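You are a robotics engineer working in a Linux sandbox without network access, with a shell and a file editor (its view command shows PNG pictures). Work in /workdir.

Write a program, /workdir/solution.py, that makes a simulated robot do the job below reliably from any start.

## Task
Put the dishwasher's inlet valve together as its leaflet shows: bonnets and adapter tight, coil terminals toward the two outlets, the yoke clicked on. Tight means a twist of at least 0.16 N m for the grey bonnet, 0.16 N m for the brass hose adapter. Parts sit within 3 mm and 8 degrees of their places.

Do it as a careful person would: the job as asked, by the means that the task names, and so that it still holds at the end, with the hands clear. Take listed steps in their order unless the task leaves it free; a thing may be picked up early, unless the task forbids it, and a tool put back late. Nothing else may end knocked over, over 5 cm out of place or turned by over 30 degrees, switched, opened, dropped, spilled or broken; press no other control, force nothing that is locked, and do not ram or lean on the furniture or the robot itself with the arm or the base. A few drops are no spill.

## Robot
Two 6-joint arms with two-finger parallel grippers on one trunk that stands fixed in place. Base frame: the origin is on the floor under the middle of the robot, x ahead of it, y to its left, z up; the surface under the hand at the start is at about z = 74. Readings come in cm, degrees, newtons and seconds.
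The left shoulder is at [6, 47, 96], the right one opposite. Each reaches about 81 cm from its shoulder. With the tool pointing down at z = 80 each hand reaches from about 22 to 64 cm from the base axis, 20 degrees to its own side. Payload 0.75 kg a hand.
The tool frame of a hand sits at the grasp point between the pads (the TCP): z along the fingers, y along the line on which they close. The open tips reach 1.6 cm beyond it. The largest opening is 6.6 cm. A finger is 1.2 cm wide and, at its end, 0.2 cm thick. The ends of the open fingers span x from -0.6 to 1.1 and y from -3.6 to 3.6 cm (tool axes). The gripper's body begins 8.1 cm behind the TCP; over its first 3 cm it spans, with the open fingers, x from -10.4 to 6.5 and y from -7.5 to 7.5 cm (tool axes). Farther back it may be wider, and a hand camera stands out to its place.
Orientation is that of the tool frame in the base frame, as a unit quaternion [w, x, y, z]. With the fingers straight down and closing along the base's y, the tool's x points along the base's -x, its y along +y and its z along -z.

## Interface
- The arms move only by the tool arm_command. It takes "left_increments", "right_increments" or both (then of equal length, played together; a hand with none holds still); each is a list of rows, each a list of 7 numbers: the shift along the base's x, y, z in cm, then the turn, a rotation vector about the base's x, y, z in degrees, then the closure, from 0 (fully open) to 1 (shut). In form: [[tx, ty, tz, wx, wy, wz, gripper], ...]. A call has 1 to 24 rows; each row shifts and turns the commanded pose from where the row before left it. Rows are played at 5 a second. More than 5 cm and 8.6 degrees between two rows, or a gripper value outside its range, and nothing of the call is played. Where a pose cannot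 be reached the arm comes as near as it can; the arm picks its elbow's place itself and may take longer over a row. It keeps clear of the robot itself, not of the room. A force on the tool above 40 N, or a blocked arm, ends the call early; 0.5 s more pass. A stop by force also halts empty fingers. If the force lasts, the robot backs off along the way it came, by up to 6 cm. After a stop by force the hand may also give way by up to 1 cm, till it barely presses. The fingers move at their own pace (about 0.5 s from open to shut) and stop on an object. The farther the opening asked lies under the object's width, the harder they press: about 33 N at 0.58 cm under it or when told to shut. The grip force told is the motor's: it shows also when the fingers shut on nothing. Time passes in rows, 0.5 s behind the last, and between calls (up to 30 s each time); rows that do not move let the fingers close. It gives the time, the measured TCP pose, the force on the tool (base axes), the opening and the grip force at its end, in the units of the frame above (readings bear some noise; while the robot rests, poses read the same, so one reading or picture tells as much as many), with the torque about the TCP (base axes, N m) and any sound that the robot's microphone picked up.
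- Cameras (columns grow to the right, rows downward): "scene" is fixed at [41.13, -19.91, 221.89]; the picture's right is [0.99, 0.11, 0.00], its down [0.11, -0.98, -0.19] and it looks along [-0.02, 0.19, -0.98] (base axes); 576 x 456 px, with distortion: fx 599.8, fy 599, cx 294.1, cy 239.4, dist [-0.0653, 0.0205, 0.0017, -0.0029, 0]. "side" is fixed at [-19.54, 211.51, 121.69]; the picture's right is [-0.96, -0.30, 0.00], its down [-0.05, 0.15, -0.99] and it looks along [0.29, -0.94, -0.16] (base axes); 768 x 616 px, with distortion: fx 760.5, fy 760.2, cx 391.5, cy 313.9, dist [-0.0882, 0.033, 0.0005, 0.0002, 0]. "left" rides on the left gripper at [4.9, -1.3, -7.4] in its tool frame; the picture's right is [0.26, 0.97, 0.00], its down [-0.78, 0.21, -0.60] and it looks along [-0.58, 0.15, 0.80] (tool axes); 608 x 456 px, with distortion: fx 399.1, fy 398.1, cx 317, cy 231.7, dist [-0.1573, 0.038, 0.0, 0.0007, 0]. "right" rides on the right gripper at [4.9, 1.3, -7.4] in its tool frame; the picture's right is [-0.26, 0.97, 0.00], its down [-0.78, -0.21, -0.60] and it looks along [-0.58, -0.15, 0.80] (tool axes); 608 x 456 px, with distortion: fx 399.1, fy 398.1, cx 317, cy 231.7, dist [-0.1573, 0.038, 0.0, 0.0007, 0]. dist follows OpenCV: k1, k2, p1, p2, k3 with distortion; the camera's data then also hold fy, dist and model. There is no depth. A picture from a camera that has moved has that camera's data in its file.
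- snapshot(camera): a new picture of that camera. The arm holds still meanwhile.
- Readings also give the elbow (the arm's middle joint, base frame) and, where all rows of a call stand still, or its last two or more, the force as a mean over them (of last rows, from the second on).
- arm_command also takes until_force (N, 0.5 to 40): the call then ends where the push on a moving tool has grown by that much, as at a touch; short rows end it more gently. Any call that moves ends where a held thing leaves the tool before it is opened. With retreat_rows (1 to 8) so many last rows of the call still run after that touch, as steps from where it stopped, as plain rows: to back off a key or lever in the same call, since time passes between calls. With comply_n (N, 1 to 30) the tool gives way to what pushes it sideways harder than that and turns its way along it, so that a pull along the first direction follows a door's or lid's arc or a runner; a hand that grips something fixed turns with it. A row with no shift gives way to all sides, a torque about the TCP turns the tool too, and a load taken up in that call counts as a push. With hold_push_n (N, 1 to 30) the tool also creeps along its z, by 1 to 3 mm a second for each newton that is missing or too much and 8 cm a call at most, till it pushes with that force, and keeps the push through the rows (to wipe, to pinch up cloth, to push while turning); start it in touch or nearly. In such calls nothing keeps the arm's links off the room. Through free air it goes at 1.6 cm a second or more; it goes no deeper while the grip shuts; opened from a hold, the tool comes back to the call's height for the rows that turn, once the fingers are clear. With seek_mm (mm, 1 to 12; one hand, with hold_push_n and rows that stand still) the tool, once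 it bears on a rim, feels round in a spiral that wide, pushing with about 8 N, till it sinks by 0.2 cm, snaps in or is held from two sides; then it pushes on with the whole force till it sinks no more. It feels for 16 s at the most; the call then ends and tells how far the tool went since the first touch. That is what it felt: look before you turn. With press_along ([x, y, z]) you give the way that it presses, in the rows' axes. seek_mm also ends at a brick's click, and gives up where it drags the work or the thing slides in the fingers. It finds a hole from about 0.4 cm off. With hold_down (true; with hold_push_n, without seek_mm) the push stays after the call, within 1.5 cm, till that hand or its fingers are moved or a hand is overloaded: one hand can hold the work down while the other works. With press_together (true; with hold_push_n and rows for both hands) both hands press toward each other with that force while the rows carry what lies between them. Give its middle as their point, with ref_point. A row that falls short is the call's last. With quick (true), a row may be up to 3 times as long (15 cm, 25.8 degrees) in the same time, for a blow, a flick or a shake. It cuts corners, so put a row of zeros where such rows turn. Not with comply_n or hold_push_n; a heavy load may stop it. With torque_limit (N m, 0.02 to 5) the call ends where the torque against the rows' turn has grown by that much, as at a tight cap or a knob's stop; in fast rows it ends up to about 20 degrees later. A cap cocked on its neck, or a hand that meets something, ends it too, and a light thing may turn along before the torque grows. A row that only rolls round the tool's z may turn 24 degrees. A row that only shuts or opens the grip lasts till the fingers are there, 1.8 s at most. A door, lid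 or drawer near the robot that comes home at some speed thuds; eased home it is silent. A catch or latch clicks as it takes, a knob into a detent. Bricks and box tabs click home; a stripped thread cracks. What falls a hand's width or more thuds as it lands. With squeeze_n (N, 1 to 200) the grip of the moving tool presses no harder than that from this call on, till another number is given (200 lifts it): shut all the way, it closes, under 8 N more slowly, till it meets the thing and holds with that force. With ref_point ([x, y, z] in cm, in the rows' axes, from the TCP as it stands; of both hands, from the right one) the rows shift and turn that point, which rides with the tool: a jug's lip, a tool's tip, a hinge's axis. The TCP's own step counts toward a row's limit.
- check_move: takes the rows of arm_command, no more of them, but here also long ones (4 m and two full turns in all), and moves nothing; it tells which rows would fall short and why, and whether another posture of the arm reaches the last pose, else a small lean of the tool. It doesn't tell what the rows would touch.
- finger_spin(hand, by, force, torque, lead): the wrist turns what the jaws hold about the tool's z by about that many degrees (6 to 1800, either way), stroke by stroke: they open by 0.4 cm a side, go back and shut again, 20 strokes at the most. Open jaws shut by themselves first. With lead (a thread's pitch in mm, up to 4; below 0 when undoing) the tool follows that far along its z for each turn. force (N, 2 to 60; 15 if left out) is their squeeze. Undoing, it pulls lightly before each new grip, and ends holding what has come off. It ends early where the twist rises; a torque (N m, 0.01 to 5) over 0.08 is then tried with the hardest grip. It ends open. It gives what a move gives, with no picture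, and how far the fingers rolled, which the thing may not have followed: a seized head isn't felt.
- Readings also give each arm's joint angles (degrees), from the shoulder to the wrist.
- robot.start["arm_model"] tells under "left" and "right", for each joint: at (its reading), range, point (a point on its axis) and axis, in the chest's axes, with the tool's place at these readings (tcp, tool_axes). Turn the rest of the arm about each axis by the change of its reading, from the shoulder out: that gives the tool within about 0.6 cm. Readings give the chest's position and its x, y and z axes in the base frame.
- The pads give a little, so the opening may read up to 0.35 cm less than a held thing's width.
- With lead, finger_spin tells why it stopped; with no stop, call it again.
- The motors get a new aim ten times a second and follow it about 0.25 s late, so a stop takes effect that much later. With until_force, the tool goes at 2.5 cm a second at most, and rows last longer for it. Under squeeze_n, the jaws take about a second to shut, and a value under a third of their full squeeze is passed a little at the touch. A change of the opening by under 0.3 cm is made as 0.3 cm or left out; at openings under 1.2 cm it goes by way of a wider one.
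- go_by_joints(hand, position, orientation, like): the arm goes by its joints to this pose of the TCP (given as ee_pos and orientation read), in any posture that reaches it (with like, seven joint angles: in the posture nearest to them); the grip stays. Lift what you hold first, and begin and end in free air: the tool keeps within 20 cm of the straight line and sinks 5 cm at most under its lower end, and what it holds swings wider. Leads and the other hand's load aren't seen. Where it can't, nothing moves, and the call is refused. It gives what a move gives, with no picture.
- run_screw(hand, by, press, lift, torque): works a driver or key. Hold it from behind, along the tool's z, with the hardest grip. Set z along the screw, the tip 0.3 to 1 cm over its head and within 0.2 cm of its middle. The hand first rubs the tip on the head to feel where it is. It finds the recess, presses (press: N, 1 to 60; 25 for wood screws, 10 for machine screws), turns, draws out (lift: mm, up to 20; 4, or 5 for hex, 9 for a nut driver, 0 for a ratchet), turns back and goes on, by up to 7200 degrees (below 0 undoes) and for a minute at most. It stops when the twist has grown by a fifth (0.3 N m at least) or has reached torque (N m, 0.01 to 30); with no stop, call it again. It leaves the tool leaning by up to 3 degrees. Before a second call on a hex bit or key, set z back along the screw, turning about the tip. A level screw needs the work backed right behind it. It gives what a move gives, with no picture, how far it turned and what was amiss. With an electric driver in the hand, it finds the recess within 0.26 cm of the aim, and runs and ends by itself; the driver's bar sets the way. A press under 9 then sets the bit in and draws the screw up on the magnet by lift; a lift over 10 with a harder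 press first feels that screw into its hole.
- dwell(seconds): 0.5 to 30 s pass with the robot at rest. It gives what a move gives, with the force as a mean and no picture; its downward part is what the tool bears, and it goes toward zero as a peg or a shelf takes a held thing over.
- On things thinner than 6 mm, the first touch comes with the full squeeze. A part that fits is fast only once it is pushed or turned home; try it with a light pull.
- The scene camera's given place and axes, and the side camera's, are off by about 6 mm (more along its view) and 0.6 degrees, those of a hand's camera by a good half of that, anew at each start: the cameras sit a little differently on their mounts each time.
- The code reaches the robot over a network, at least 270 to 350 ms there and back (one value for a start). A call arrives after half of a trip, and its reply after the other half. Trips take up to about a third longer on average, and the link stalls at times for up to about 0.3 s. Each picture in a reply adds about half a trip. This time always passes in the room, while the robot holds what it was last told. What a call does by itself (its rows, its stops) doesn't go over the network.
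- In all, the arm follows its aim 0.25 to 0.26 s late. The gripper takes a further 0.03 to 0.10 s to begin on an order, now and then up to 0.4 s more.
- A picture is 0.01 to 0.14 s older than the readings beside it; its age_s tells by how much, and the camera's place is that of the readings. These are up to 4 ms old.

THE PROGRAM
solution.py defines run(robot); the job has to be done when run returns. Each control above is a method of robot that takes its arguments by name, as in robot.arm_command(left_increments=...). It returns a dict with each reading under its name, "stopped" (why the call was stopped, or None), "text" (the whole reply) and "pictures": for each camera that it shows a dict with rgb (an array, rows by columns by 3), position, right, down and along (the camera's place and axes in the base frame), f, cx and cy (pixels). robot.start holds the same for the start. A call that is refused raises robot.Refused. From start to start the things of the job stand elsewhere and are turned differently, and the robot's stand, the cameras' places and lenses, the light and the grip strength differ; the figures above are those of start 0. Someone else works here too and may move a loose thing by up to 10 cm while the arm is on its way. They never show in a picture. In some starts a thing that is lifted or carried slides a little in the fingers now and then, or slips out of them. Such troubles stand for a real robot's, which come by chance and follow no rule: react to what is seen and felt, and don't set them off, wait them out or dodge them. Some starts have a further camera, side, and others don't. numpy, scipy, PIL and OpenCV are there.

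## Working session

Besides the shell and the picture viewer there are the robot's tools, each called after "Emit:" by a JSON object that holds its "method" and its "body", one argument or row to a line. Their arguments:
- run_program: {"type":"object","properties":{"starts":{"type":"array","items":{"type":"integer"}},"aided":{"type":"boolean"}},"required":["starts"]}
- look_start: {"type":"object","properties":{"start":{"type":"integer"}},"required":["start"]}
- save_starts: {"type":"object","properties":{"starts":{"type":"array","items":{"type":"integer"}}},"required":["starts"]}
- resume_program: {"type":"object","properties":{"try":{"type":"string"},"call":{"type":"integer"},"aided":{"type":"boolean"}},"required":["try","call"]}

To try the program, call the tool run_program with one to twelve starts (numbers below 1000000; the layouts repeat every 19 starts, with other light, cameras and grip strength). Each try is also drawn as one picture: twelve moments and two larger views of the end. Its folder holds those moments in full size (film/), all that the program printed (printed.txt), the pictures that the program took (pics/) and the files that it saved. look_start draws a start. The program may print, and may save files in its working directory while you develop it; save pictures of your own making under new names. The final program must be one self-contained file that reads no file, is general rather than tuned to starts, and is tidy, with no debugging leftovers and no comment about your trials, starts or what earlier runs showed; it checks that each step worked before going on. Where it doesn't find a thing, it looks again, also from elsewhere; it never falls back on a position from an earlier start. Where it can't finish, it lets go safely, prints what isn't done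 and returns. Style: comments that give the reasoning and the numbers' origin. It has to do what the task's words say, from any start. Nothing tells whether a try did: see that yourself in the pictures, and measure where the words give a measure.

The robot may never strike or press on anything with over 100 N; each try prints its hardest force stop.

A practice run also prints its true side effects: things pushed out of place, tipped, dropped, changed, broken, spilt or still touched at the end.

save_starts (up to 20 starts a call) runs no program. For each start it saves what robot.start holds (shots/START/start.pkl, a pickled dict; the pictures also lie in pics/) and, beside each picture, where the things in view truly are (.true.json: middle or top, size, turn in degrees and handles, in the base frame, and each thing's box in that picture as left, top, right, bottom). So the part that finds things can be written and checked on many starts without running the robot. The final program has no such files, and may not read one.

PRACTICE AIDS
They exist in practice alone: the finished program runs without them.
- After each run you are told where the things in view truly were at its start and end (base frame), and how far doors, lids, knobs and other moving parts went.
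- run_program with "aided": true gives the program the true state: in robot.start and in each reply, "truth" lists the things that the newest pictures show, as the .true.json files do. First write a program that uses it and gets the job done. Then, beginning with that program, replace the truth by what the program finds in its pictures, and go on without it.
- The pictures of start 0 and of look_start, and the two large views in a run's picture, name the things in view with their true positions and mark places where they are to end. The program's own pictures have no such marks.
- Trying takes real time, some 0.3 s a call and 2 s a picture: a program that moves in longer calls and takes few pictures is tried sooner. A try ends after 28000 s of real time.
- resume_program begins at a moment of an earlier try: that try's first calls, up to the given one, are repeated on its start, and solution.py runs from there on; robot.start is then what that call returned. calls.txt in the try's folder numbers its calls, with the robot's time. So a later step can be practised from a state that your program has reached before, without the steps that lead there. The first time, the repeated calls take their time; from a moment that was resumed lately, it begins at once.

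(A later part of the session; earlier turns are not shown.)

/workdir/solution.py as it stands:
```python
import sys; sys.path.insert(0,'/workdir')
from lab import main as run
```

Emit:
{"method": "run_program", "body": {
  "starts": [0],
  "aided": true
}}

```text
start 0: the program ran to its end; ended at 3711 s after 1362 calls; force stops 12, the hardest at 44 N; side effects: none; picture: runs/035_start0/film.png
truly, at the start (base frame, cm): inlet valve body middle [40.6, 12.3, 76.5], turned -89.0 degrees; red diaphragm middle [31.3, 17.3, 74.8], turned 175.0 degrees; steel plunger middle [28.5, 31.7, 76.0], turned 86.0 degrees; blue coil middle [35.7, -5.3, 75.5], turned -98.0 degrees; red diaphragm middle [24.3, 15.8, 74.8], turned 96.0 degrees; steel plunger middle [29.3, -5.3, 76.0], turned 122.0 degrees; orange coil middle [44.0, 23.2, 75.5], turned -178.0 degrees; green flow restrictor middle [50.4, 14.1, 74.6], turned -44.0 degrees; yellow strainer middle [53.4, 3.7, 75.0], turned 19.0 degrees; grey bonnet middle [55.0, 20.3, 75.7], turned -84.0 degrees; grey bonnet middle [50.5, 29.5, 75.7], turned 150.0 degrees; black yoke middle [44.6, -14.8, 75.0], turned -29.0 degrees; brass hose adapter middle [28.1, 4.6, 75.9], turned 35.0 degrees; plunger block middle [37.5, 28.8, 74.8], turned -95.0 degrees; brown starter box inner wall middle [36.1, -26.8, 74.1], turned to 0.0 degrees (shut 90.0, open 0.0); brown starter box wall top middle [36.1, -29.3, 74.1], turned to -0.0 degrees (shut 90.0, open 0.0)
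truly, at the end (base frame, cm): inlet valve body middle [38.2, 10.3, 76.5], turned -74.0 degrees; red diaphragm middle [36.0, 12.8, 77.6], turned 132.0 degrees; steel plunger middle [36.1, 12.8, 79.6], turned 109.0 degrees; blue coil middle [35.3, 12.6, 80.1], turned -75.0 degrees; steel plunger middle [37.7, 7.0, 79.6], turned 144.0 degrees; orange coil middle [37.0, 6.8, 80.1], turned -71.0 degrees; green flow restrictor middle [42.1, 11.4, 77.2], turned -66.0 degrees; yellow strainer middle [42.0, 11.4, 78.9], turned 150.0 degrees; grey bonnet middle [37.7, 7.0, 79.6], turned -131.0 degrees; grey bonnet middle [36.1, 12.8, 79.6], turned -123.0 degrees; black yoke middle [36.9, 9.9, 82.6], turned 105.0 degrees; brass hose adapter middle [42.1, 11.4, 79.9], turned -146.0 degrees; brown starter box back wall middle [36.1, -50.8, 74.1], turned to -0.0 degrees (shut 90.0, open 0.0); brown starter box right back ear middle [24.7, -50.7, 74.1], turned to 0.0 degrees (shut 90.0, open 0.0); brown starter box middle [36.1, -41.3, 74.1], turned -180.0 degrees; brown starter box lid middle [36.1, -59.7, 74.1], turned to -0.0 degrees (shut 90.0, open 0.0)
truly, parts that move: brown starter box inner wall turns from 90 (shut) to 0 (open) degrees: 0 at the start, 0 to 0 on the way, 0 at the end; brown starter box wall top turns from 90 (shut) to 0 (open) degrees: -0 at the start, -0 to -0 on the way, -0 at the end; brown starter box front wall turns from 90 (shut) to 0 (open) degrees: -0 at the start, -0 to -0 on the way, -0 at the end; brown starter box back wall turns from 90 (shut) to 0 (open) degrees: -0 at the start, -0 to -0 on the way, -0 at the end; brown starter box right back ear turns from 90 (shut) to 0 (open) degrees: 0 at the start, 0 to 0 on the way, 0 at the end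; brown starter box left front ear turns from 90 (shut) to 0 (open) degrees: -0 at the start, -0 to -0 on the way, -0 at the end; brown starter box right front ear turns from 90 (shut) to 0 (open) degrees: -0 at the start, -0 to -0 on the way, -0 at the end; brown starter box left back ear turns from 90 (shut) to 0 (open) degrees: 0 at the start, 0 to 0 on the way, 0 at the end
[123] Setback: the restrictor didn't enter its seat.
[135] Setback: the restrictor didn't enter its seat.
[147] Setback: the restrictor didn't enter its seat.
[150] Setback: there is no room for the restrictor.
[191] Setback: the restrictor didn't enter its seat.
[204] Setback: the restrictor didn't enter its seat.
[214] Setback: the restrictor didn't enter its seat.
[414] Setback: the diaphragm isn't where it should be.
[1157] Setback: the yoke didn't click.
[1172] Setback: the yoke didn't click.
[1187] Setback: the yoke didn't click.
[1202] Setback: the yoke didn't click.
[1217] Setback: the yoke didn't click.
[1249] Setback: the yoke didn't click.
[1265] Setback: the yoke didn't click.
[1283] Setback: the yoke didn't click.
[1314] Setback: the yoke didn't click.
[1329] Setback: the yoke didn't click.
[1345] Setback: the yoke didn't click.
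[1361] Setback: the valve body isn't where it should be.
[1362] Not done: yoke
calls 1362 pics 342 t 3710.4 cpu 76
```

```bash
cd /workdir/runs/035_start0; ls; awk 'NR<=110' log.txt | cut -c1-210
```

```text
calls.txt
film
film.png
jump_1043_blue_coil.png
jump_1053_valve_body.png
jump_1202_valve_body.png
jump_1265_valve_body.png
jump_1283_valve_body.png
log.txt
miss_1361_valve_body.png
miss_414_diaphragm.png
pics
printed.txt
solution.py
 [63] calibrated [40.28 11.97 76.65] err[-3.2 -3.3 -0. ] tilt 0/0 [-0.1 -0.1 -0.5 -0.8  0.4 -1.6] [-0.2  0.3  0.1 -1.3  2.5  0.3]
 [67] find orange coil True [43.7  22.78 75.5 ] err[-3.  -3.5  0. ] tilt 0/0
 [70] find blue coil True [35.32 -5.6  75.5 ] err[-4.5 -2.9  0. ] tilt 0/0
 [73] find adapter True [27.67  4.39 75.93] err[-4.3 -2.1  0. ] tilt 0/0
 [75] find strainer True [53.    3.27 75.04] err[-4.  -4.3  0. ] tilt 0/0
 [77] find restrictor True [50.01 13.72 74.7 ] err[-3.9 -3.8  0.5] tilt 0/0
 [79] find diaphragm True [23.95 15.63 74.87] err[-3.5 -1.7 -0. ] tilt 0/0
 [81] find diaphragm True [30.89 17.01 74.87] err[-4.1 -2.9 -0. ] tilt 0/0
 [83] find plunger block True [37.19 28.51 74.83] err[-3.1 -2.9  0. ] tilt 0/0
 [86] find yoke True [ 44.01 -15.11  74.95] err[-5.9 -3.1 -0.1] tilt 0/0
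 [89] find bonnet True [54.64 19.92 75.77] err[-3.6 -4.3  0.6] tilt 107/107
 [91] find bonnet True [50.24 29.07 75.78] err[-3.  -4.1  0.6] tilt 108/107
 [97] find plunger True [28.75 -5.58 75.99] err[-5.5 -2.8 -0.1] tilt 0/0
 [103] find plunger True [28.12 31.42 76.  ] err[-3.8 -2.8 -0. ] tilt 0/0
 [103] to grip restrictor left at [49.95 13.67 74.7 ] tilt 0 pitch 0
  [107] restrictor True s0.94v1.00 d [-0.1 -0.1  0.1] err[-4.5 -4.4  0.6] tilt 0/0
  [109] aimed [ 0.5 -0.7  0.4]
  [110] restrictor True s0.94v1.00 d [-0.1  0.   0. ] err[-4.6 -4.3  0.6] tilt 0/0
  [111] down 1.6 [-0.5 -0.4 -1. ] F [0.1 1.1 2.7]
 [112] gripped restrictor left tilt 0 pitch 0 w 1.82/1.9 at [50.1  13.57 75.78] q [-37.  55.  59.   1.  65.  -6.]
  [114] restrictor True s0.87v1.00 d [-1.3 -1.1  0.1] err[-5.1 -5.8  0.3] tilt 0/1
 [114] to insert
  [116] valve body True s0.82v1.41 d [-0.  0. -0.] err[-5.2 -5.2 -0. ] tilt 0/0
  [116] restrictor True s0.78v0.99 d [-0. -0.  0.] err[-5.2 -5.1  0.3] tilt 0/0
  [120] aimed [-0.1 -0.4  0.1]
  [121] valve body True s0.79v1.30 d [-0.  0. -0.] err[-5.3 -5.2 -0. ] tilt 0/0
  [121] restrictor True s0.78v0.99 d [-0.  -0.   0.1] err[-4.9 -5.  -0. ] tilt 0/0
  [122] down 0.8 [ 0.3 -0.4  4.1] F [-1.   0.7  8.3]
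  [123] valve body True s0.79v1.28 d [ 0.1 -0.1  0. ] err[-5.2 -5.4 -0. ] tilt 0/0
  [123] restrictor True s0.82v1.00 d [-0.   0.   0.1] err[-4.5 -5.1  1. ] tilt 0/0
!! [123] Setback: the restrictor didn't enter its seat.
  [126] restrictor True s0.73v1.00 d [ 0. -0. -0.] err[-4.4 -5.1  0.5] tilt 1/1
 [126] to insert
  [128] valve body True s0.81v1.42 d [-0. -0. -0.] err[-5.2 -5.4 -0. ] tilt 0/0
  [128] restrictor True s0.76v1.00 d [ 0. -0. -0.] err[-4.5 -5.1  1. ] tilt 0/1
  [132] aimed [0.  0.  0.4]
  [133] valve body True s0.79v1.28 d [-0.  0.  0.] err[-5.2 -5.4 -0. ] tilt 0/0
  [133] restrictor True s0.78v1.00 d [-0.  0.  0.] err[-4.8 -4.9  1.2] tilt 0/1
  [134] down 0.8 [0.1 0.  3.9] F [-1.2  0.2  9.3]
  [135] valve body True s0.79v1.26 d [-0.  0. -0.] err[-5.2 -5.4 -0. ] tilt 0/0
  [135] restrictor True s0.79v1.00 d [ 0. -0. -0.] err[-4.7 -5.7  1. ] tilt 0/1
!! [135] Setback: the restrictor didn't enter its seat.
  [138] restrictor True s0.75v1.00 d [ 0. -0. -0.] err[-5.1 -4.8  1.2] tilt 1/1
 [138] to insert
  [140] valve body True s0.83v1.38 d [-0.  0.  0.] err[-4.3 -5.4 -0. ] tilt 0/0
  [140] restrictor True s0.76v1.00 d [ 0. -0. -0.] err[-4.7 -5.7  0.5] tilt 0/0
  [144] aimed [-0.2 -0.2  0.2]
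  [145] valve body True s0.80v1.30 d [-0.1  0.1  0. ] err[-4.4 -5.3 -0. ] tilt 0/0
  [145] restrictor True s0.79v1.00 d [-0.  0.  0.] err[-5.2 -5.7  0.3] tilt 0/0
  [146] down 0.8 [0.  0.4 4.1] F [-2.3  1.  10.1]
  [147] valve body True s0.78v1.26 d [ 0.1  0.3 -0. ] err[-4.3 -5.  -0. ] tilt 0/0
  [147] restrictor True s0.75v0.96 d [-0.4  0.3  0.6] err[-5.4 -4.7  1.6] tilt 1/0
!! [147] Setback: the restrictor didn't enter its seat.
  [150] restrictor True s0.77v0.99 d [ 0.2 -0.2 -0.3] err[-4.8 -5.4  1.7] tilt 1/1
 [150] to set down
!! [150] Setback: there is no room for the restrictor.
  [151] restrictor True s0.78v1.00 d [ 0.1 -0.1 -0.1] err[-4.9 -5.3  1.4] tilt 1/1
 [151] to set down
  [153] restrictor True s0.84v1.00 d [ 0.  -0.  -0.1] err[-4.3 -4.   1.2] tilt 19/18
  [156] aimed [-0.9  0.5  0. ]
  [157] restrictor True s0.82v0.99 d [ 0. -0. -0.] err[-4.1 -4.3  1.8] tilt 20/20
  [158] down 0.8 [-1.1  0.4  2.4] F [-0.8  1.9  8.9]
  [162] restrictor True s0.89v0.99 d [0.3 0.9 0. ] err[-3.7 -3.7  0.5] tilt 0/0
 [162] set down [28.28 23.62 84.65]
 [162] to grip restrictor left at [28.93 24.13 74.7 ] tilt 0 pitch 0
  [165] restrictor True s0.93v1.00 d [-0.2  0.   0. ] err[-3.9 -3.7  0.5] tilt 0/0
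  [168] aimed [-0.2  0.2  0.3]
  [169] restrictor True s0.94v1.00 d [-0.1  0.   0.1] err[-3.9 -3.7  0.7] tilt 0/0
  [170] down 1.6 [ 0.1  0.1 -0.7] F [ 0.2 -0.4  2. ]
 [171] gripped restrictor left tilt 0 pitch 0 w 1.83/1.9 at [29.24 24.09 75.92] q [-44.  22. 126.   2.  32. -14.]
  [173] restrictor True s0.83v0.99 d [-0.4 -1.1  0.3] err[-4.8 -5.2  0.1] tilt 1/0
 [173] to insert
  [175] valve body True s0.81v1.44 d [-0.1 -0.  -0. ] err[-5.  -5.4 -0.1] tilt 0/0
  [175] restrictor True s0.75v0.96 d [-0.   0.   0.1] err[-4.9 -5.4  0.2] tilt 1/2
  [184] aimed [-0.4 -0.3  0.1]
  [185] valve body True s0.82v1.29 d [-0. -0.  0.] err[-5.  -5.4 -0.1] tilt 0/0
  [185] restrictor True s0.77v0.97 d [0.  0.  0.1] err[-5.  -6.   0.1] tilt 0/0
  [188] aimed [ 0.4 -0.2 -0.1]
  [189] valve body True s0.81v1.29 d [ 0. -0.  0.] err[-4.9 -5.4 -0.1] tilt 0/0
  [189] restrictor True s0.78v0.97 d [0. 0. 0.] err[-5.4 -5.7  0.8] tilt 0/0
  [190] down 0.8 [ 0.2 -0.2  2.6] F [ 2.4 -2.   8.6]
  [191] valve body True s0.80v1.25 d [-0.1  0.3 -0. ] err[-5.  -5.1 -0.1] tilt 0/0
  [191] restrictor True s0.73v0.96 d [-0.5  0.4  0.9] err[-5.8 -5.   1.6] tilt 2/0
!! [191] Setback: the restrictor didn't enter its seat.
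  [194] restrictor True s0.76v0.97 d [ 0.2 -0.2 -0.4] err[-4.9 -4.8  0.6] tilt 1/1
 [194] to insert
  [196] valve body True s0.84v1.40 d [-0. -0. -0.] err[-5.  -5.1 -0.1] tilt 0/0
  [196] restrictor True s0.72v0.96 d [ 0.1 -0.1 -0.1] err[-5.2 -5.3  0.6] tilt 0/1
  [201] aimed [-0.1 -0.3  0.3]
  [202] valve body True s0.79v1.29 d [-0.  0. -0.] err[-5.  -5.1 -0.1] tilt 0/0
  [202] restrictor True s0.78v0.97 d [ 0. -0. -0.] err[-4.9 -5.4  1. ] tilt 0/1
  [203] down 0.8 [-0.1  0.1  3.1] F [-0.6  0.   9.4]
  [204] valve body True s0.80v1.26 d [ 0. -0.  0.] err[-5.  -5.2 -0.1] tilt 0/0
  [204] restrictor True s0.78v0.95 d [-0.2  0.1  0.2] err[-5.1 -5.   1.3] tilt 0/1
!! [204] Setback: the restrictor didn't enter its seat.
  [207] restrictor True s0.76v0.96 d [ 0.1 -0.1 -0.2] err[-4.7 -5.2  1.2] tilt 0/0
 [207] to insert
  [209] valve body True s0.83v1.42 d [-0.1  0.   0. ] err[-5.1 -5.2 -0.1] tilt 0/0
  [209] restrictor True s0.75v0.96 d [ 0.1 -0.  -0.1] err[-5.3 -5.7  1.3] tilt 0/0
  [211] aimed [-0.3  0.1 -0.2]
  [212] valve body True s0.82v1.30 d [-0.  0. -0.] err[-5.1 -5.1 -0.1] tilt 0/0
  [212] restrictor True s0.77v0.97 d [0. 0. 0.] err[-4.9 -5.   0.8] tilt 1/1
  [213] down 0.8 [-0.3  0.3  2.8] F [-3.4  3.8  8.7]
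  [214] valve body True s0.81v1.25 d [ 0.1 -0.   0. ] err[-5.  -5.2 -0.1] tilt 0/0
  [214] restrictor True s0.78v0.95 d [-0.2  0.2  0.4] err[-5.1 -4.9  1.5] tilt 0/1
!! [214] Setback: the restrictor didn't enter its seat.
  [217] restrictor True s0.76v0.96 d [ 0.2 -0.1 -0.2] err[-5.2 -5.7  0.7] tilt 0/1
 [217] to set down
  [219] restrictor True s0.81v0.98 d [ 0.1 -0.1 -0.1] err[-5.3 -4.4  1.1] tilt 2/2
  [221] aimed [-0.4 -0.6  0.2]
```

```bash
cd /workdir/runs/035_start0; grep -n "^==" log.txt | cut -c1-200; awk '/to grip yoke/{f=1} f' log.txt | head -70 | cut -c1-230
```

```text
134:== [253] t=668 done restrictor [-0.01  5.41  2.65] true [-0.06  5.35  3.3 ] t0 y1 body[40.5, 12.3] -88.0
154:== [285] t=771 done strainer [0.03 5.38 3.96] true [0.04 5.25 4.9 ] t0 y-148 body[40.5, 12.4] -88.0
251:== [411] t=1181 done adapter [-0.01  5.42  4.02] true [0.08 5.38 5.9 ] t0 y-72 body[40.3, 12.1] -96.0
308:== [486] t=1353 done diaphragm [-3.02 -0.03  2.8 ] true [-3.07 -0.08  3.6 ] t0 y-156 body[40.2, 12.2] -96.0
482:== [741] t=1921 done diaphragm [2.97 0.01 2.83] true [ 2.96 -0.05  3.6 ] t0 y-53 body[40.2, 12.2] -96.0
502:== [765] t=1986 done plunger [-3.02 -0.    3.62] true [-2.98  0.03  5.6 ] t0 y-177 body[40.2, 12.2] -96.0
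525:== [792] t=2061 done plunger [ 3.01 -0.    3.54] true [ 2.96 -0.05  5.6 ] t0 y-133 body[40.2, 12.2] -96.0
621:== [918] t=2446 done bonnet [-3.01  0.06  2.46] true [-3.02 -0.04  5.6 ] t0 y-49 body[40.3, 12.6] -99.0
708:== [1031] t=2800 done bonnet [ 2.99 -0.02  2.54] true [3.01 0.   5.6 ] t0 y-57 body[40.6, 12.6] -101.0
734:== [1065] t=2897 done blue coil [-2.98  0.01  4.67] true [-3.04 -0.62  6.1 ] t0 y-1 body[39.8, 13.7] -95.0
754:== [1090] t=2964 done orange coil [3.   0.01 4.61] true [ 3.  -0.8  6.1] t0 y1 body[39.8, 13.7] -95.0
 [1090] to grip yoke right at [ 43.85 -15.33  74.94] tilt 30 pitch 30
  [1095] yoke True s0.79v1.31 d [0.1 0.1 0.1] err[-7.5 -5.2  0. ] tilt 0/0
  [1097] aimed [ 0.2 -0.8 -0.7]
  [1098] yoke True s0.79v1.31 d [-0.  0.  0.] err[-7.5 -5.2  0.1] tilt 0/0
  [1099] down 2.0 [-0.4 -1.4 -0.2] F [ 0.5 -0.8  2.9]
 [1100] gripped yoke right tilt 30 pitch 30 w 1.7/1.94 at [ 43.08 -15.03  76.48] q [ 53.  43.  90. -39.  48. -71.]
  [1102] yoke True s0.73v0.95 d [ 0.4 -0.3 -0.6] err[-7.6 -5.4  0.4] tilt 1/0
 [1102] to insert
  [1106] valve body True s0.91v0.32 d [ 0.1  0.2 -0.1] err[-5.8 -5.4  0.1] tilt 0/0
  [1106] yoke True s0.81v0.95 d [-0.   0.  -0.1] err[-5.7 -5.3  0.3] tilt 1/2
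  [1118] aimed [ 0.  -1.  -2.2]
  [1119] valve body True s0.90v0.33 d [-0.9 -0.9 -0. ] err[-5.7 -4.3  0. ] tilt 0/0
  [1119] yoke True s0.67v0.96 d [-0.   0.1 -1.9] err[-5.9 -4.8  0.7] tilt 0/1
  [1131] aimed [0.5 0.7 3.7]
  [1132] valve body True s0.92v0.31 d [-1.2 -1.5 -0. ] err[-5.9 -3.8  0. ] tilt 0/0
  [1132] yoke True s0.72v0.97 d [-0.   0.1 -3.2] err[-5.8 -4.   0.3] tilt 0/1
  [1134] aimed [ 0.2  0.3 -0.4]
  [1135] valve body True s0.90v0.32 d [ 0.1 -0.2 -0. ] err[-5.8 -4.   0. ] tilt 0/0
  [1135] yoke True s0.71v0.98 d [-0.  -0.1 -0.1] err[-5.1 -5.3  1. ] tilt 0/1
  [1136] down 1.2 [0.1 0.6 4.9] F [ 5.2  9.5 -0.2]
  [1137] valve body True s0.91v0.32 d [-0.  0. -0.] err[-5.9 -4.  -0. ] tilt 0/0
  [1137] yoke True s0.66v0.97 d [ 0.  -0.   0.1] err[-6.1 -4.7  0. ] tilt 1/1
 [1137] inserted [-0.03  0.02  8.2 ] true [-0.11  0.04  9.2 ] t1 y179 body[39.6, 13.3] -94.0
  [1140] valve body True s0.88v0.37 d [ 0.1 -0.1 -0. ] err[-5.7 -4.1 -0. ] tilt 0/0
  [1140] yoke True s0.67v1.24 d [0.2 0.1 1.2] err[-5.8 -4.  -0.8] tilt 1/0
 [1140] to grip yoke left at [37.72 13.   82.68] tilt 1 pitch 0
  [1145] valve body True s0.86v0.59 d [-0.1 -0.1 -0. ] err[-5.7 -4.3  0.1] tilt 0/0
  [1145] yoke True s0.78v1.02 d [-0.3 -0.2  0.4] err[-6.1 -4.3 -0.3] tilt 1/0
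  [1147] aimed [-0.  -0.4  0.4]
  [1148] valve body True s0.84v0.44 d [ 0.  0. -0.] err[-5.8 -4.3  0.1] tilt 0/0
  [1148] yoke True s0.78v1.06 d [-0.1  0.1  0.2] err[-6.2 -4.2 -0.1] tilt 0/0
  [1149] down 2.0 [ 0.5 -0.8 -0.3] F [ 1.  -0.9  2.5]
 [1150] gripped yoke left tilt 1 pitch 0 w 1.68/1.94 at [37.65 12.56 84.32] q [-47.  30.  89.   1.  60.  50.]
  [1151] roll 0  z 84.30 F [-4.5  2.9 10.8] T 0.04 w 1.68 [([39.6, 13.3, 76.5], -94.0), ([38.3, 13.4, 82.7], 85.0)]
   <1152>  heard: snap
  [1152] roll 0  z 84.20 F [-2.9  2.6 21.5] T 0.01 w 1.69 [([39.7, 13.2, 76.5], -94.0), ([38.4, 13.3, 82.6], 85.0)]
  [1153] roll -0  z 84.16 F [-4.   5.7 32.6] T -0.02 w 1.7 [([40.1, 12.8, 76.5], -94.0), ([38.8, 12.9, 82.6], 86.0)]
   <1154> stopped in row 7 (left hand): the force on the tool passed its limit at 40 N (the readings are from after the  stops so far: 1, the hardest at 40 N
  [1154] roll 0 STOP z 84.16 F [ 1.4 -1.   1.1] T -0.02 w 1.7 [([40.2, 12.7, 76.5], -94.0), ([38.9, 12.8, 82.6], 86.0)]
   <1155>  stops so far: 1, the hardest at 40 N
   <1156>  stops so far: 1, the hardest at 40 N
  [1157] valve body True s0.68v0.42 d [ 6.4 -6.6 -0. ] err[-5.5 -4.9  0. ] tilt 0/0
  [1157] yoke True s0.64v0.60 d [-0.   0.1 -0.3] err[-5.8 -4.8  1.6] tilt 0/0
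!! [1157] Setback: the yoke didn't click.
 [1157] to grip yoke left at [38.32 12.32 82.71] tilt 0 pitch 0
   <1158>  stops so far: 1, the hardest at 40 N
   <1159>  stops so far: 1, the hardest at 40 N
  [1160] valve body True s0.87v0.56 d [-0.  -0.1 -0. ] err[-5.5 -4.8 -0.1] tilt 0/0
  [1160] yoke True s0.72v0.94 d [-0.1  0.2 -0. ] err[-5.9 -4.7  1.5] tilt 0/0
   <1161>  stops so far: 1, the hardest at 40 N
   <1162>  stops so far: 1, the hardest at 40 N
  [1162] aimed [ 0.3 -0.4  0.4]
  [1163] valve body True s0.86v0.42 d [ 0. -0.  0.] err[-5.5 -4.8 -0.2] tilt 0/0
  [1163] yoke True s0.77v1.08 d [ 0.   0.1 -0.1] err[-5.9 -4.6  1.5] tilt 0/0
   <1164>  stops so far: 1, the hardest at 40 N
  [1164] down 2.0 [-0.5 -0.1 -1. ] F [ 0.9 -1.8  1.9]
   <1165>  stops so far: 1, the hardest at 40 N
 [1165] gripped yoke left tilt 0 pitch 0 w 1.68/1.94 at [38.25 12.02 84.22] q [-47.  32.  86.   1.  62.  50.]
   <1166>  stops so far: 1, the hardest at 40 N
  [1166] roll 0  z 84.22 F [ 1.1 -0.5 12.1] T 0.13 w 1.68 [([40.2, 12.7, 76.5], -94.0), ([38.8, 12.8, 82.6], 86.0)]
   <1167>  stops so far: 1, the hardest at 40 N
  [1167] roll 0  z 84.21 F [-2.1  3.8 20.8] T 0.10 w 1.68 [([40.3, 12.5, 76.5], -94.0), ([39.0, 12.6, 82.6], 86.0)]
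   <1168>  stops so far: 1, the hardest at 40 N
  [1168] roll 0  z 84.21 F [-4.   6.5 33.5] T 0.09 w 1.7 [([40.7, 12.1, 76.5], -94.0), ([39.4, 12.2, 82.6], 86.0)]
   <1169> stopped in row 8 (left hand): the force on the tool passed its limit at 40 N (the readings are from after the  stops so far: 2, the hardest at 40 N
  [1169] roll -0 STOP z 84.17 F [ 0.4  0.  -0.3] T -0.03 w 1.72 [([41.0, 11.8, 76.5], -94.0), ([39.7, 11.9, 82.6], 85.0)]
   <1170>  stops so far: 2, the hardest at 40 N
   <1171>  stops so far: 2, the hardest at 40 N
  [1172] valve body True s0.73v0.38 d [ 6.1 -8.3 -0. ] err[-5.4 -5.1 -0.2] tilt 0/0
  [1172] yoke True s0.74v0.84 d [-0.   0.3 -0.1] err[-5.8 -4.5  1.4] tilt 0/0
```

```bash
cd /workdir/runs/035_start0; sed -n '252,345p' log.txt | cut -c1-150 | grep -v "valve body True" ; echo ...; sed -n '709,735p' log.txt | cut -c1-170; head -5 calls.txt | cut -c1-250; ls -l --time-style=full-iso solution.py printed.txt
```

```text
 [411] to grip diaphragm left at [30.73 16.77 74.87] tilt 0 pitch 0
  [414] diaphragm False s0.00v1.00 s0.08v0.98 d [0. 0. 0.] err[64.3  9.7 -0. ] tilt 0/0
!! [414] Setback: the diaphragm isn't where it should be.
 [414] to relocate diaphragm [30.73 16.77 74.87]
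 [418] find diaphragm True [26.21 25.6  74.88] err[-4.9 -4.   0. ] tilt 0/0
 [418] relocated diaphragm lost=False [26.21 25.6  74.88] err[-4.9 -4.   0. ] tilt 0/0
 [418] to grip diaphragm left at [26.21 25.6  74.88] tilt 0 pitch 0
  [421] diaphragm True s0.96v1.00 d [-0.  0. -0.] err[-4.9 -4.  -0. ] tilt 0/0
  [423] aimed [ 0.2 -0.2 -0.4]
  [424] diaphragm True s0.91v1.00 d [-0.  -0.1 -0. ] err[-4.9 -4.1 -0. ] tilt 0/0
  [425] down 2.0 [ 0.5  0.5 -0.2] F [ 0.2 -1.1  1.9]
 [426] gripped diaphragm left tilt 0 pitch 0 w 1.79/1.89 at [26.51 25.65 76.15] q [-45.  19. 133.   2.  28. -45.]
  [428] diaphragm True s0.84v0.91 d [ 0.5  0.  -0.2] err[-4.2 -4.5 -0.3] tilt 1/1
 [428] to set down
  [430] diaphragm True s0.81v0.91 d [ 0.  -0.  -0.1] err[-5.  -4.1 -0.4] tilt 1/2
  [432] aimed [ 0.5 -1.9  0.4]
  [433] diaphragm True s0.83v0.91 d [ 0. -0. -0.] err[-4.8 -4.8  0. ] tilt 1/0
  [434] down 0.8 [-0.1 -1.3  0. ] F [-1.2  1.   5.9]
  [438] diaphragm True s0.95v1.00 d [-0.3  0.3 -0. ] err[-4.4 -4.1 -0. ] tilt 0/0
 [438] set down [26.28 23.23 84.45]
 [438] to grip diaphragm left at [28.96 21.89 74.87] tilt 0 pitch 0
  [441] diaphragm True s0.95v1.00 d [-0.1  0.   0. ] err[-4.5 -4.1 -0. ] tilt 0/0
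  [443] aimed [-0.2 -0.1 -0.3]
  [444] diaphragm True s0.89v0.99 d [-0. -0.  0.] err[-4.6 -4.1  0. ] tilt 0/0
  [445] down 2.0 [-0.3 -0.4 -0.2] F [ 1.2 -1.8  2.5]
 [446] gripped diaphragm left tilt 0 pitch 0 w 1.79/1.89 at [29.09 21.82 76.09] q [-47.  24. 123.   1.  34.  -0.]
  [448] diaphragm True s0.77v0.88 d [ 0.8 -0.8 -0.3] err[-4.5 -4.5  0.2] tilt 1/0
 [448] to set down
  [450] diaphragm True s0.81v0.88 d [ 0.1 -0.1 -0.1] err[-4.3 -5.   0.3] tilt 1/1
  [453] aimed [ 0.7 -1.   0.8]
  [454] diaphragm True s0.77v0.88 d [ 0. -0. -0.] err[-4.5 -4.8  0.3] tilt 0/0
  [455] down 0.8 [-0.1 -0.8  0.1] F [-1.8  1.1  7.2]
  [459] diaphragm True s0.95v1.00 d [ 0.   0.2 -0. ] err[-5.1 -4.6 -0. ] tilt 0/0
 [459] set down [26.66 23.51 84.18]
 [459] to grip diaphragm left at [28.99 21.94 74.87] tilt 0 pitch 0
  [462] diaphragm True s0.94v1.01 d [-0.1  0.   0. ] err[-5.1 -4.6  0. ] tilt 0/0
  [464] aimed [ 0.4 -0.4 -0.3]
  [465] diaphragm True s0.89v1.00 d [-0.1  0.   0. ] err[-5.3 -4.5  0. ] tilt 0/0
  [466] down 2.0 [ 0.5 -0.4  0.1] F [ 1.1 -0.9  2.1]
 [467] gripped diaphragm left tilt 0 pitch 0 w 1.79/1.89 at [29.2  21.77 76.21] q [-46.  24. 123.   1.  34.   0.]
  [469] diaphragm True s0.83v0.91 d [ 0.4 -0.4 -0.3] err[-4.9 -4.3 -0.1] tilt 1/0
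 [469] to insert
  [471] diaphragm True s0.80v0.91 d [ 0.1 -0.  -0.1] err[-5.1 -5.2 -0. ] tilt 0/1
  [474] aimed [0.2 0.3 0.2]
  [475] diaphragm True s0.67v0.92 d [ 0.   0.  -3.5] err[-5.8 -5.4 -0.2] tilt 0/1
  [480] aimed [-0.1  0.2 -0.1]
  [481] diaphragm True s0.69v0.92 d [ 0.1 -0.  -0.2] err[-5.1 -4.7 -0.3] tilt 0/1
  [482] down 0.9 [0.1 0.4 0.8] F [ 1.1 -0.8  2. ]
  [483] diaphragm True s0.71v0.87 d [ 0.1  0.  -0.1] err[-5.  -5.4 -0.8] tilt 1/1
 [483] inserted [-3.05 -0.03  2.96] true [-3.07 -0.08  3.8 ] t1 y-156 body[40.2, 12.2] -96.0
  [486] diaphragm True s0.86v0.91 d [-0.4  0.3 -0. ] err[-5.2 -5.6 -0.4] tilt 1/0
== [486] t=1353 done diaphragm [-3.02 -0.03  2.8 ] true [-3.07 -0.08  3.6 ] t0 y-156 body[40.2, 12.2] -96.0
 [486] to grip diaphragm left at [23.79 15.38 74.88] tilt 0 pitch 0
  [490] diaphragm True s0.92v1.01 d [ 0.2  0.2 -0. ] err[-4.9 -4.  -0. ] tilt 0/0
  [493] aimed [-0.1  0.2  0.9]
  [494] diaphragm True s0.91v0.99 d [ 0.   0.  -0.1] err[-4.9 -4.  -0.1] tilt 0/0
  [495] down 2.0 [-0.2  0.4 -0.7] F [ 0.2 -0.8  2.7]
 [496] gripped diaphragm left tilt 0 pitch 0 w 1.85/1.89 at [23.43 15.4  76.14] q [-60.  26. 119.   1.  36. 114.]
  [498] diaphragm True s0.76v0.92 d [ 0.2 -0.   0. ] err[-5.9 -5.   0.4] tilt 1/0
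 [498] to set down
  [501] diaphragm True s0.83v0.93 d [ 0.   0.  -0.1] err[-5.2 -4.9 -0.7] tilt 1/2
  [503] aimed [-0.3 -0.6 -0.2]
  [504] diaphragm True s0.84v0.92 d [ 0.  0. -0.] err[-5.4 -4.6 -0.6] tilt 0/1
  [505] down 0.8 [-0.3 -0.5  0.4] F [ 0.8 -1.   6.2]
  [509] diaphragm True s0.96v1.00 d [-0.4  0.4 -0. ] err[-5.7 -4.3 -0. ] tilt 0/0
 [509] set down [26.73 21.78 84.39]
 [509] to grip diaphragm left at [28.93 19.97 74.87] tilt 0 pitch 0
  [512] diaphragm True s0.95v1.00 d [-0.  -0.1  0. ] err[-5.7 -4.3 -0. ] tilt 0/0
  [515] aimed [-0.3  0.2  0.2]
  [516] diaphragm True s0.91v1.00 d [ 0.1  0.  -0. ] err[-5.7 -4.3 -0. ] tilt 0/0
  [517] down 2.0 [-0.1 -0.1 -0.1] F [0.8 0.7 3. ]
 [518] gripped diaphragm left tilt 0 pitch 0 w 1.85/1.89 at [29.06 19.85 76.21] q [-49.  25. 119.   1.  36.  -3.]
  [520] diaphragm True s0.82v0.91 d [ 0.4 -0.3 -0.1] err[-5.4 -4.5 -0.7] tilt 1/0
 [520] to set down
  [522] diaphragm True s0.82v0.91 d [ 0.  -0.  -0.1] err[-5.6 -4.6 -0.4] tilt 0/0
  [525] aimed [ 0.4  0.7 -0. ]
  [526] diaphragm True s0.82v0.91 d [ 0. -0. -0.] err[-5.6 -5.2 -0.4] tilt 1/0
  [527] down 0.8 [0.1 1.2 0.3] F [ 1.5 -1.6  5.8]
  [531] diaphragm True s0.96v1.00 d [-0.5  0.2 -0. ] err[-5.2 -4.8 -0. ] tilt 0/0
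 [531] set down [26.66 21.75 84.27]
 [531] to grip diaphragm left at [28.98 20.12 74.87] tilt 0 pitch 0
  [534] diaphragm True s0.96v1.00 d [-0.  0.  0.] err[-5.2 -4.7  0. ] tilt 0/0
  [537] aimed [-0.4  0.1  0.5]
  [538] diaphragm True s0.90v1.00 d [0. 0. 0.] err[-5.2 -4.7  0. ] tilt 0/0
  [539] down 2.0 [-0.1  0.4  0.2] F [-0.4 -1.5  1.8]
 [540] gripped diaphragm left tilt 0 pitch 0 w 1.85/1.89 at [29.18 20.03 76.18] q [-48.  25. 120.   1.  35.  -2.]
  [542] diaphragm True s0.83v0.91 d [ 0.3 -0.3 -0.1] err[-5.4 -4.6 -0.5] tilt 1/0
 [542] to set down
  [544] diaphragm True s0.84v0.90 d [ 0.  -0.  -0.1] err[-4.8 -4.4 -0.6] tilt 0/0
...
 [1031] to grip blue coil left at [35.11 -5.8  75.5 ] tilt 15 pitch 15
  [1034] blue coil True s0.84v0.91 d [-0.1 -0.3 -0. ] err[-6.6 -5.2  0. ] tilt 0/0
  [1036] aimed [ 0.1 -0.4  0. ]
  [1037] blue coil True s0.75v0.99 d [-0.  0.  0.] err[-6.6 -5.2  0.1] tilt 0/0
  [1038] down 2.4 [ 0.6 -0.4  1. ] F [-0.4  1.   0.9]
 [1039] gripped blue coil left tilt 15 pitch 15 w 3.54/3.62 at [35.86 -5.82 77.08] q [-64.  60.  48.  15.  64. -60.]
  [1041] blue coil True s0.67v1.00 d [-0.2 -0.1  0. ] err[-6.8 -4.9  0.2] tilt 0/0
 [1041] to insert
  [1043] valve body True s0.73v0.37 d [-0.  0.  0.] err[-5.9 -5.   0. ] tilt 0/0
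  [1043] blue coil True s0.56v1.01 s0.62v1.01 s0.62v1.01 d [-0.3  0.1 -3. ] err[-6.  -5.3  1.3] tilt 3/2
  [1052] aimed [ 0.2 -0.4  0.9]
  [1053] valve body True s0.11v0.30 s0.60v0.47 d [-5.3  7.4 -0.2] err[-5.2 -5.5 -0.1] tilt 0/0
  [1053] blue coil True s0.64v0.99 d [-0.8  0.2 -3.9] err[-5.5 -5.3  0.9] tilt 5/5
  [1056] aimed [-0.1 -0.1 -0.4]
  [1057] valve body True s0.86v0.33 d [-1.9  2.9 -0. ] err[-5.1 -5.6 -0.2] tilt 0/0
  [1057] blue coil True s0.64v1.00 d [ 0.   0.  -0.1] err[-5.5 -4.9  0.1] tilt 0/1
  [1058] aimed [-0.3  0.   0.1]
  [1059] valve body True s0.79v0.34 d [-0.2  0.   0.1] err[-5.3 -5.6 -0.1] tilt 0/0
  [1059] blue coil True s0.63v1.00 d [ 0.  0. -0.] err[-5.2 -5.5  0.7] tilt 0/1
  [1061] down 4.2 [ 0.6 -0.2 -0.7] F [0.2 0.  1.8]
  [1062] valve body True s0.77v0.36 d [-0.5  0.1  0.4] err[-5.9 -5.4  0.3] tilt 0/0
  [1062] blue coil True s0.60v0.86 s0.60v0.86 s0.60v0.86 d [0.1 0.  0.4] err[-5.9 -5.3  1.5] tilt 2/1
 [1062] inserted [-3.04  0.02  4.69] true [-3.04 -0.62  6.1 ] t1 y-1 body[39.8, 13.7] -95.0
  [1065] valve body True s0.85v0.38 d [ 0.  -0.1  0. ] err[-5.9 -5.5  0.3] tilt 0/0
  [1065] blue coil True s0.81v0.65 d [ 0.3 -0.1  0.8] err[-6.4 -5.7  1.2] tilt 1/0
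== [1065] t=2897 done blue coil [-2.98  0.01  4.67] true [-3.04 -0.62  6.1 ] t0 y-1 body[39.8, 13.7] -95.0
 [1065] to grip orange coil left at [43.45 22.56 75.5 ] tilt 0 pitch 0
1 1.6 s go_by_joints
2 3.9 s go_by_joints
3 6.9 s arm_command
4 7.2 s snapshot
5 10.0 s arm_command
-rw-r--r-- 1 agent agent 969 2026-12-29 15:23:08.501102249 +0000 printed.txt
-rw-r--r-- 1 agent agent  70 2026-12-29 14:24:36.882094327 +0000 solution.py
```

View /workdir/runs/035_start0/film.png

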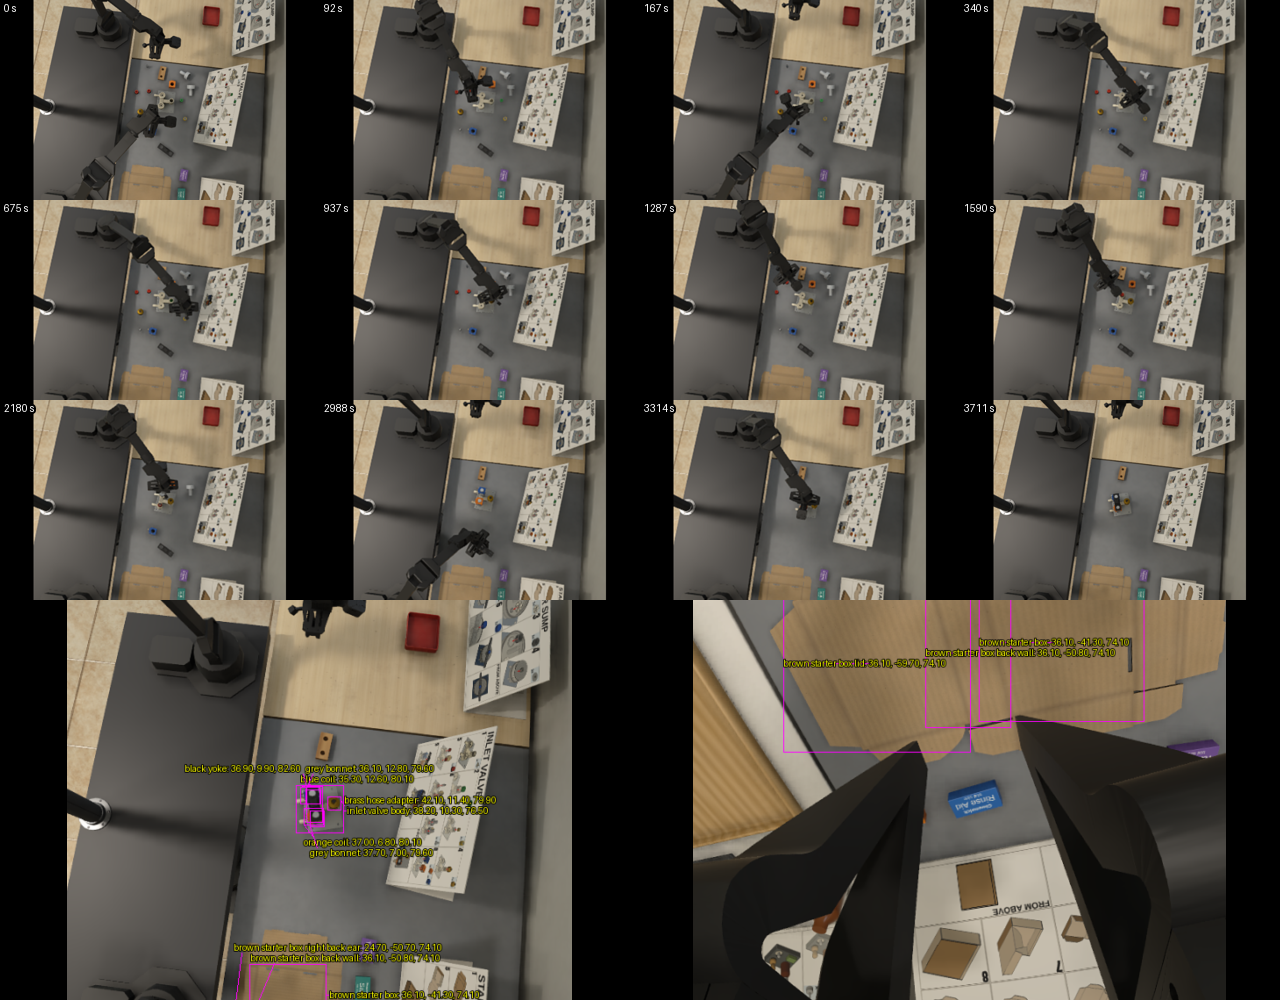

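```bash
cd /workdir/runs; for d in 032* 033* 034*; do echo $d $(stat -c %y $d/solution.py | cut -c12-19) $(stat -c %y $d/printed.txt | cut -c12-19) $(stat -c %y $d/film.png | cut -c12-19) $(tail -1 $d/calls.txt); done; nproc; free -m | head -2; ps aux | head -20; df -h /workdir | tail -1; du -sh 035_start0
```

```text
032_start0 13:45:36 13:47:15 00:00:00 66 174.0 s snapshot
033_start1 13:48:38 13:50:17 00:00:00 63 151.1 s snapshot
033_start2 13:48:38 13:49:26 00:00:00 33 67.8 s snapshot
033_start3 13:48:39 13:50:21 00:00:00 65 155.0 s snapshot
033_start4 13:48:38 13:50:31 00:00:00 70 175.4 s snapshot
033_start5 13:48:54 13:50:36 00:00:00 64 164.6 s snapshot
033_start6 13:49:09 13:49:59 00:00:00 34 76.0 s snapshot
033_start7 13:48:55 13:50:43 00:00:00 70 173.4 s snapshot
033_start8 13:48:55 13:49:48 00:00:00 36 83.6 s snapshot
033_start9 13:48:55 13:50:33 00:00:00 65 155.5 s snapshot
034_start10 13:51:37 13:53:40 00:00:00 67 171.9 s snapshot
034_start11 13:51:39 13:53:45 00:00:00 68 178.5 s snapshot
034_start12 13:51:35 13:53:32 00:00:00 64 161.7 s snapshot
034_start13 13:51:55 13:54:02 00:00:00 71 183.8 s snapshot
034_start14 13:51:21 13:53:24 00:00:00 70 175.5 s snapshot
034_start15 13:51:22 13:53:30 00:00:00 72 181.9 s snapshot
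034_start16 13:51:23 13:53:21 00:00:00 68 162.8 s snapshot
034_start17 13:51:22 13:53:29 00:00:00 71 178.1 s snapshot
034_start18 13:51:38 13:53:49 00:00:00 70 181.9 s snapshot
034_start2 13:51:56 13:53:51 00:00:00 66 160.8 s snapshot
034_start6 13:51:53 13:54:03 00:00:00 71 189.7 s snapshot
034_start8 13:51:53 13:53:52 00:00:00 68 166.7 s snapshot
2
               total        used        free      shared  buff/cache   available
Mem:            3987         285        3779          13          92        3701
USER       PID %CPU %MEM    VSZ   RSS TTY      STAT START   TIME COMMAND
root         1  0.2  0.3  65892 13496 ?        S<Ll 09:40   0:49 /process_api --firecracker-init --addr 0.0.0.0:2024 --max-ws-buffer-size 32768 --block-local-connections --log-vsock-port 5002 --control-vsock-port 5001 --listen-vsock-port 2024 --tcp-readiness-only --auth-required
root         2  0.0  0.0      0     0 ?        S    09:40   0:00 [kthreadd]
root         3  0.0  0.0      0     0 ?        S    09:40   0:00 [pool_workqueue_release]
root         4  0.0  0.0      0     0 ?        I<   09:40   0:00 [kworker/R-rcu_gp]
root         5  0.0  0.0      0     0 ?        I<   09:40   0:00 [kworker/R-sync_wq]
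root         6  0.0  0.0      0     0 ?        I<   09:40   0:00 [kworker/R-kvfree_rcu_reclaim]
root         7  0.0  0.0      0     0 ?        I<   09:40   0:00 [kworker/R-slub_flushwq]
root         8  0.0  0.0      0     0 ?        I<   09:40   0:00 [kworker/R-netns]
root        10  0.0  0.0      0     0 ?        I<   09:40   0:00 [kworker/0:0H-events_highpri]
root        13  0.0  0.0      0     0 ?        I<   09:40   0:00 [kworker/R-mm_percpu_wq]
root        14  0.0  0.0      0     0 ?        S    09:40   0:00 [ksoftirqd/0]
root        15  0.0  0.0      0     0 ?        I    09:40   0:01 [rcu_preempt]
root        16  0.0  0.0      0     0 ?        S    09:40   0:00 [rcu_exp_par_gp_kthread_worker/0]
root        17  0.0  0.0      0     0 ?        S    09:40   0:00 [rcu_exp_gp_kthread_worker]
root        18  0.0  0.0      0     0 ?        S    09:40   0:00 [migration/0]
root        19  0.0  0.0      0     0 ?        I<   09:40   0:00 [kworker/R-vmap_drain]
root        20  0.0  0.0      0     0 ?        I<   09:40   0:00 [kworker/R-vmap_drain_helpers]
root        21  0.0  0.0      0     0 ?        S    09:40   0:00 [cpuhp/0]
root        22  0.0  0.0      0     0 ?        S    09:40   0:00 [cpuhp/1]
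/dev/vda        252G  3.4G   78G   5% /
144M	035_start0
```

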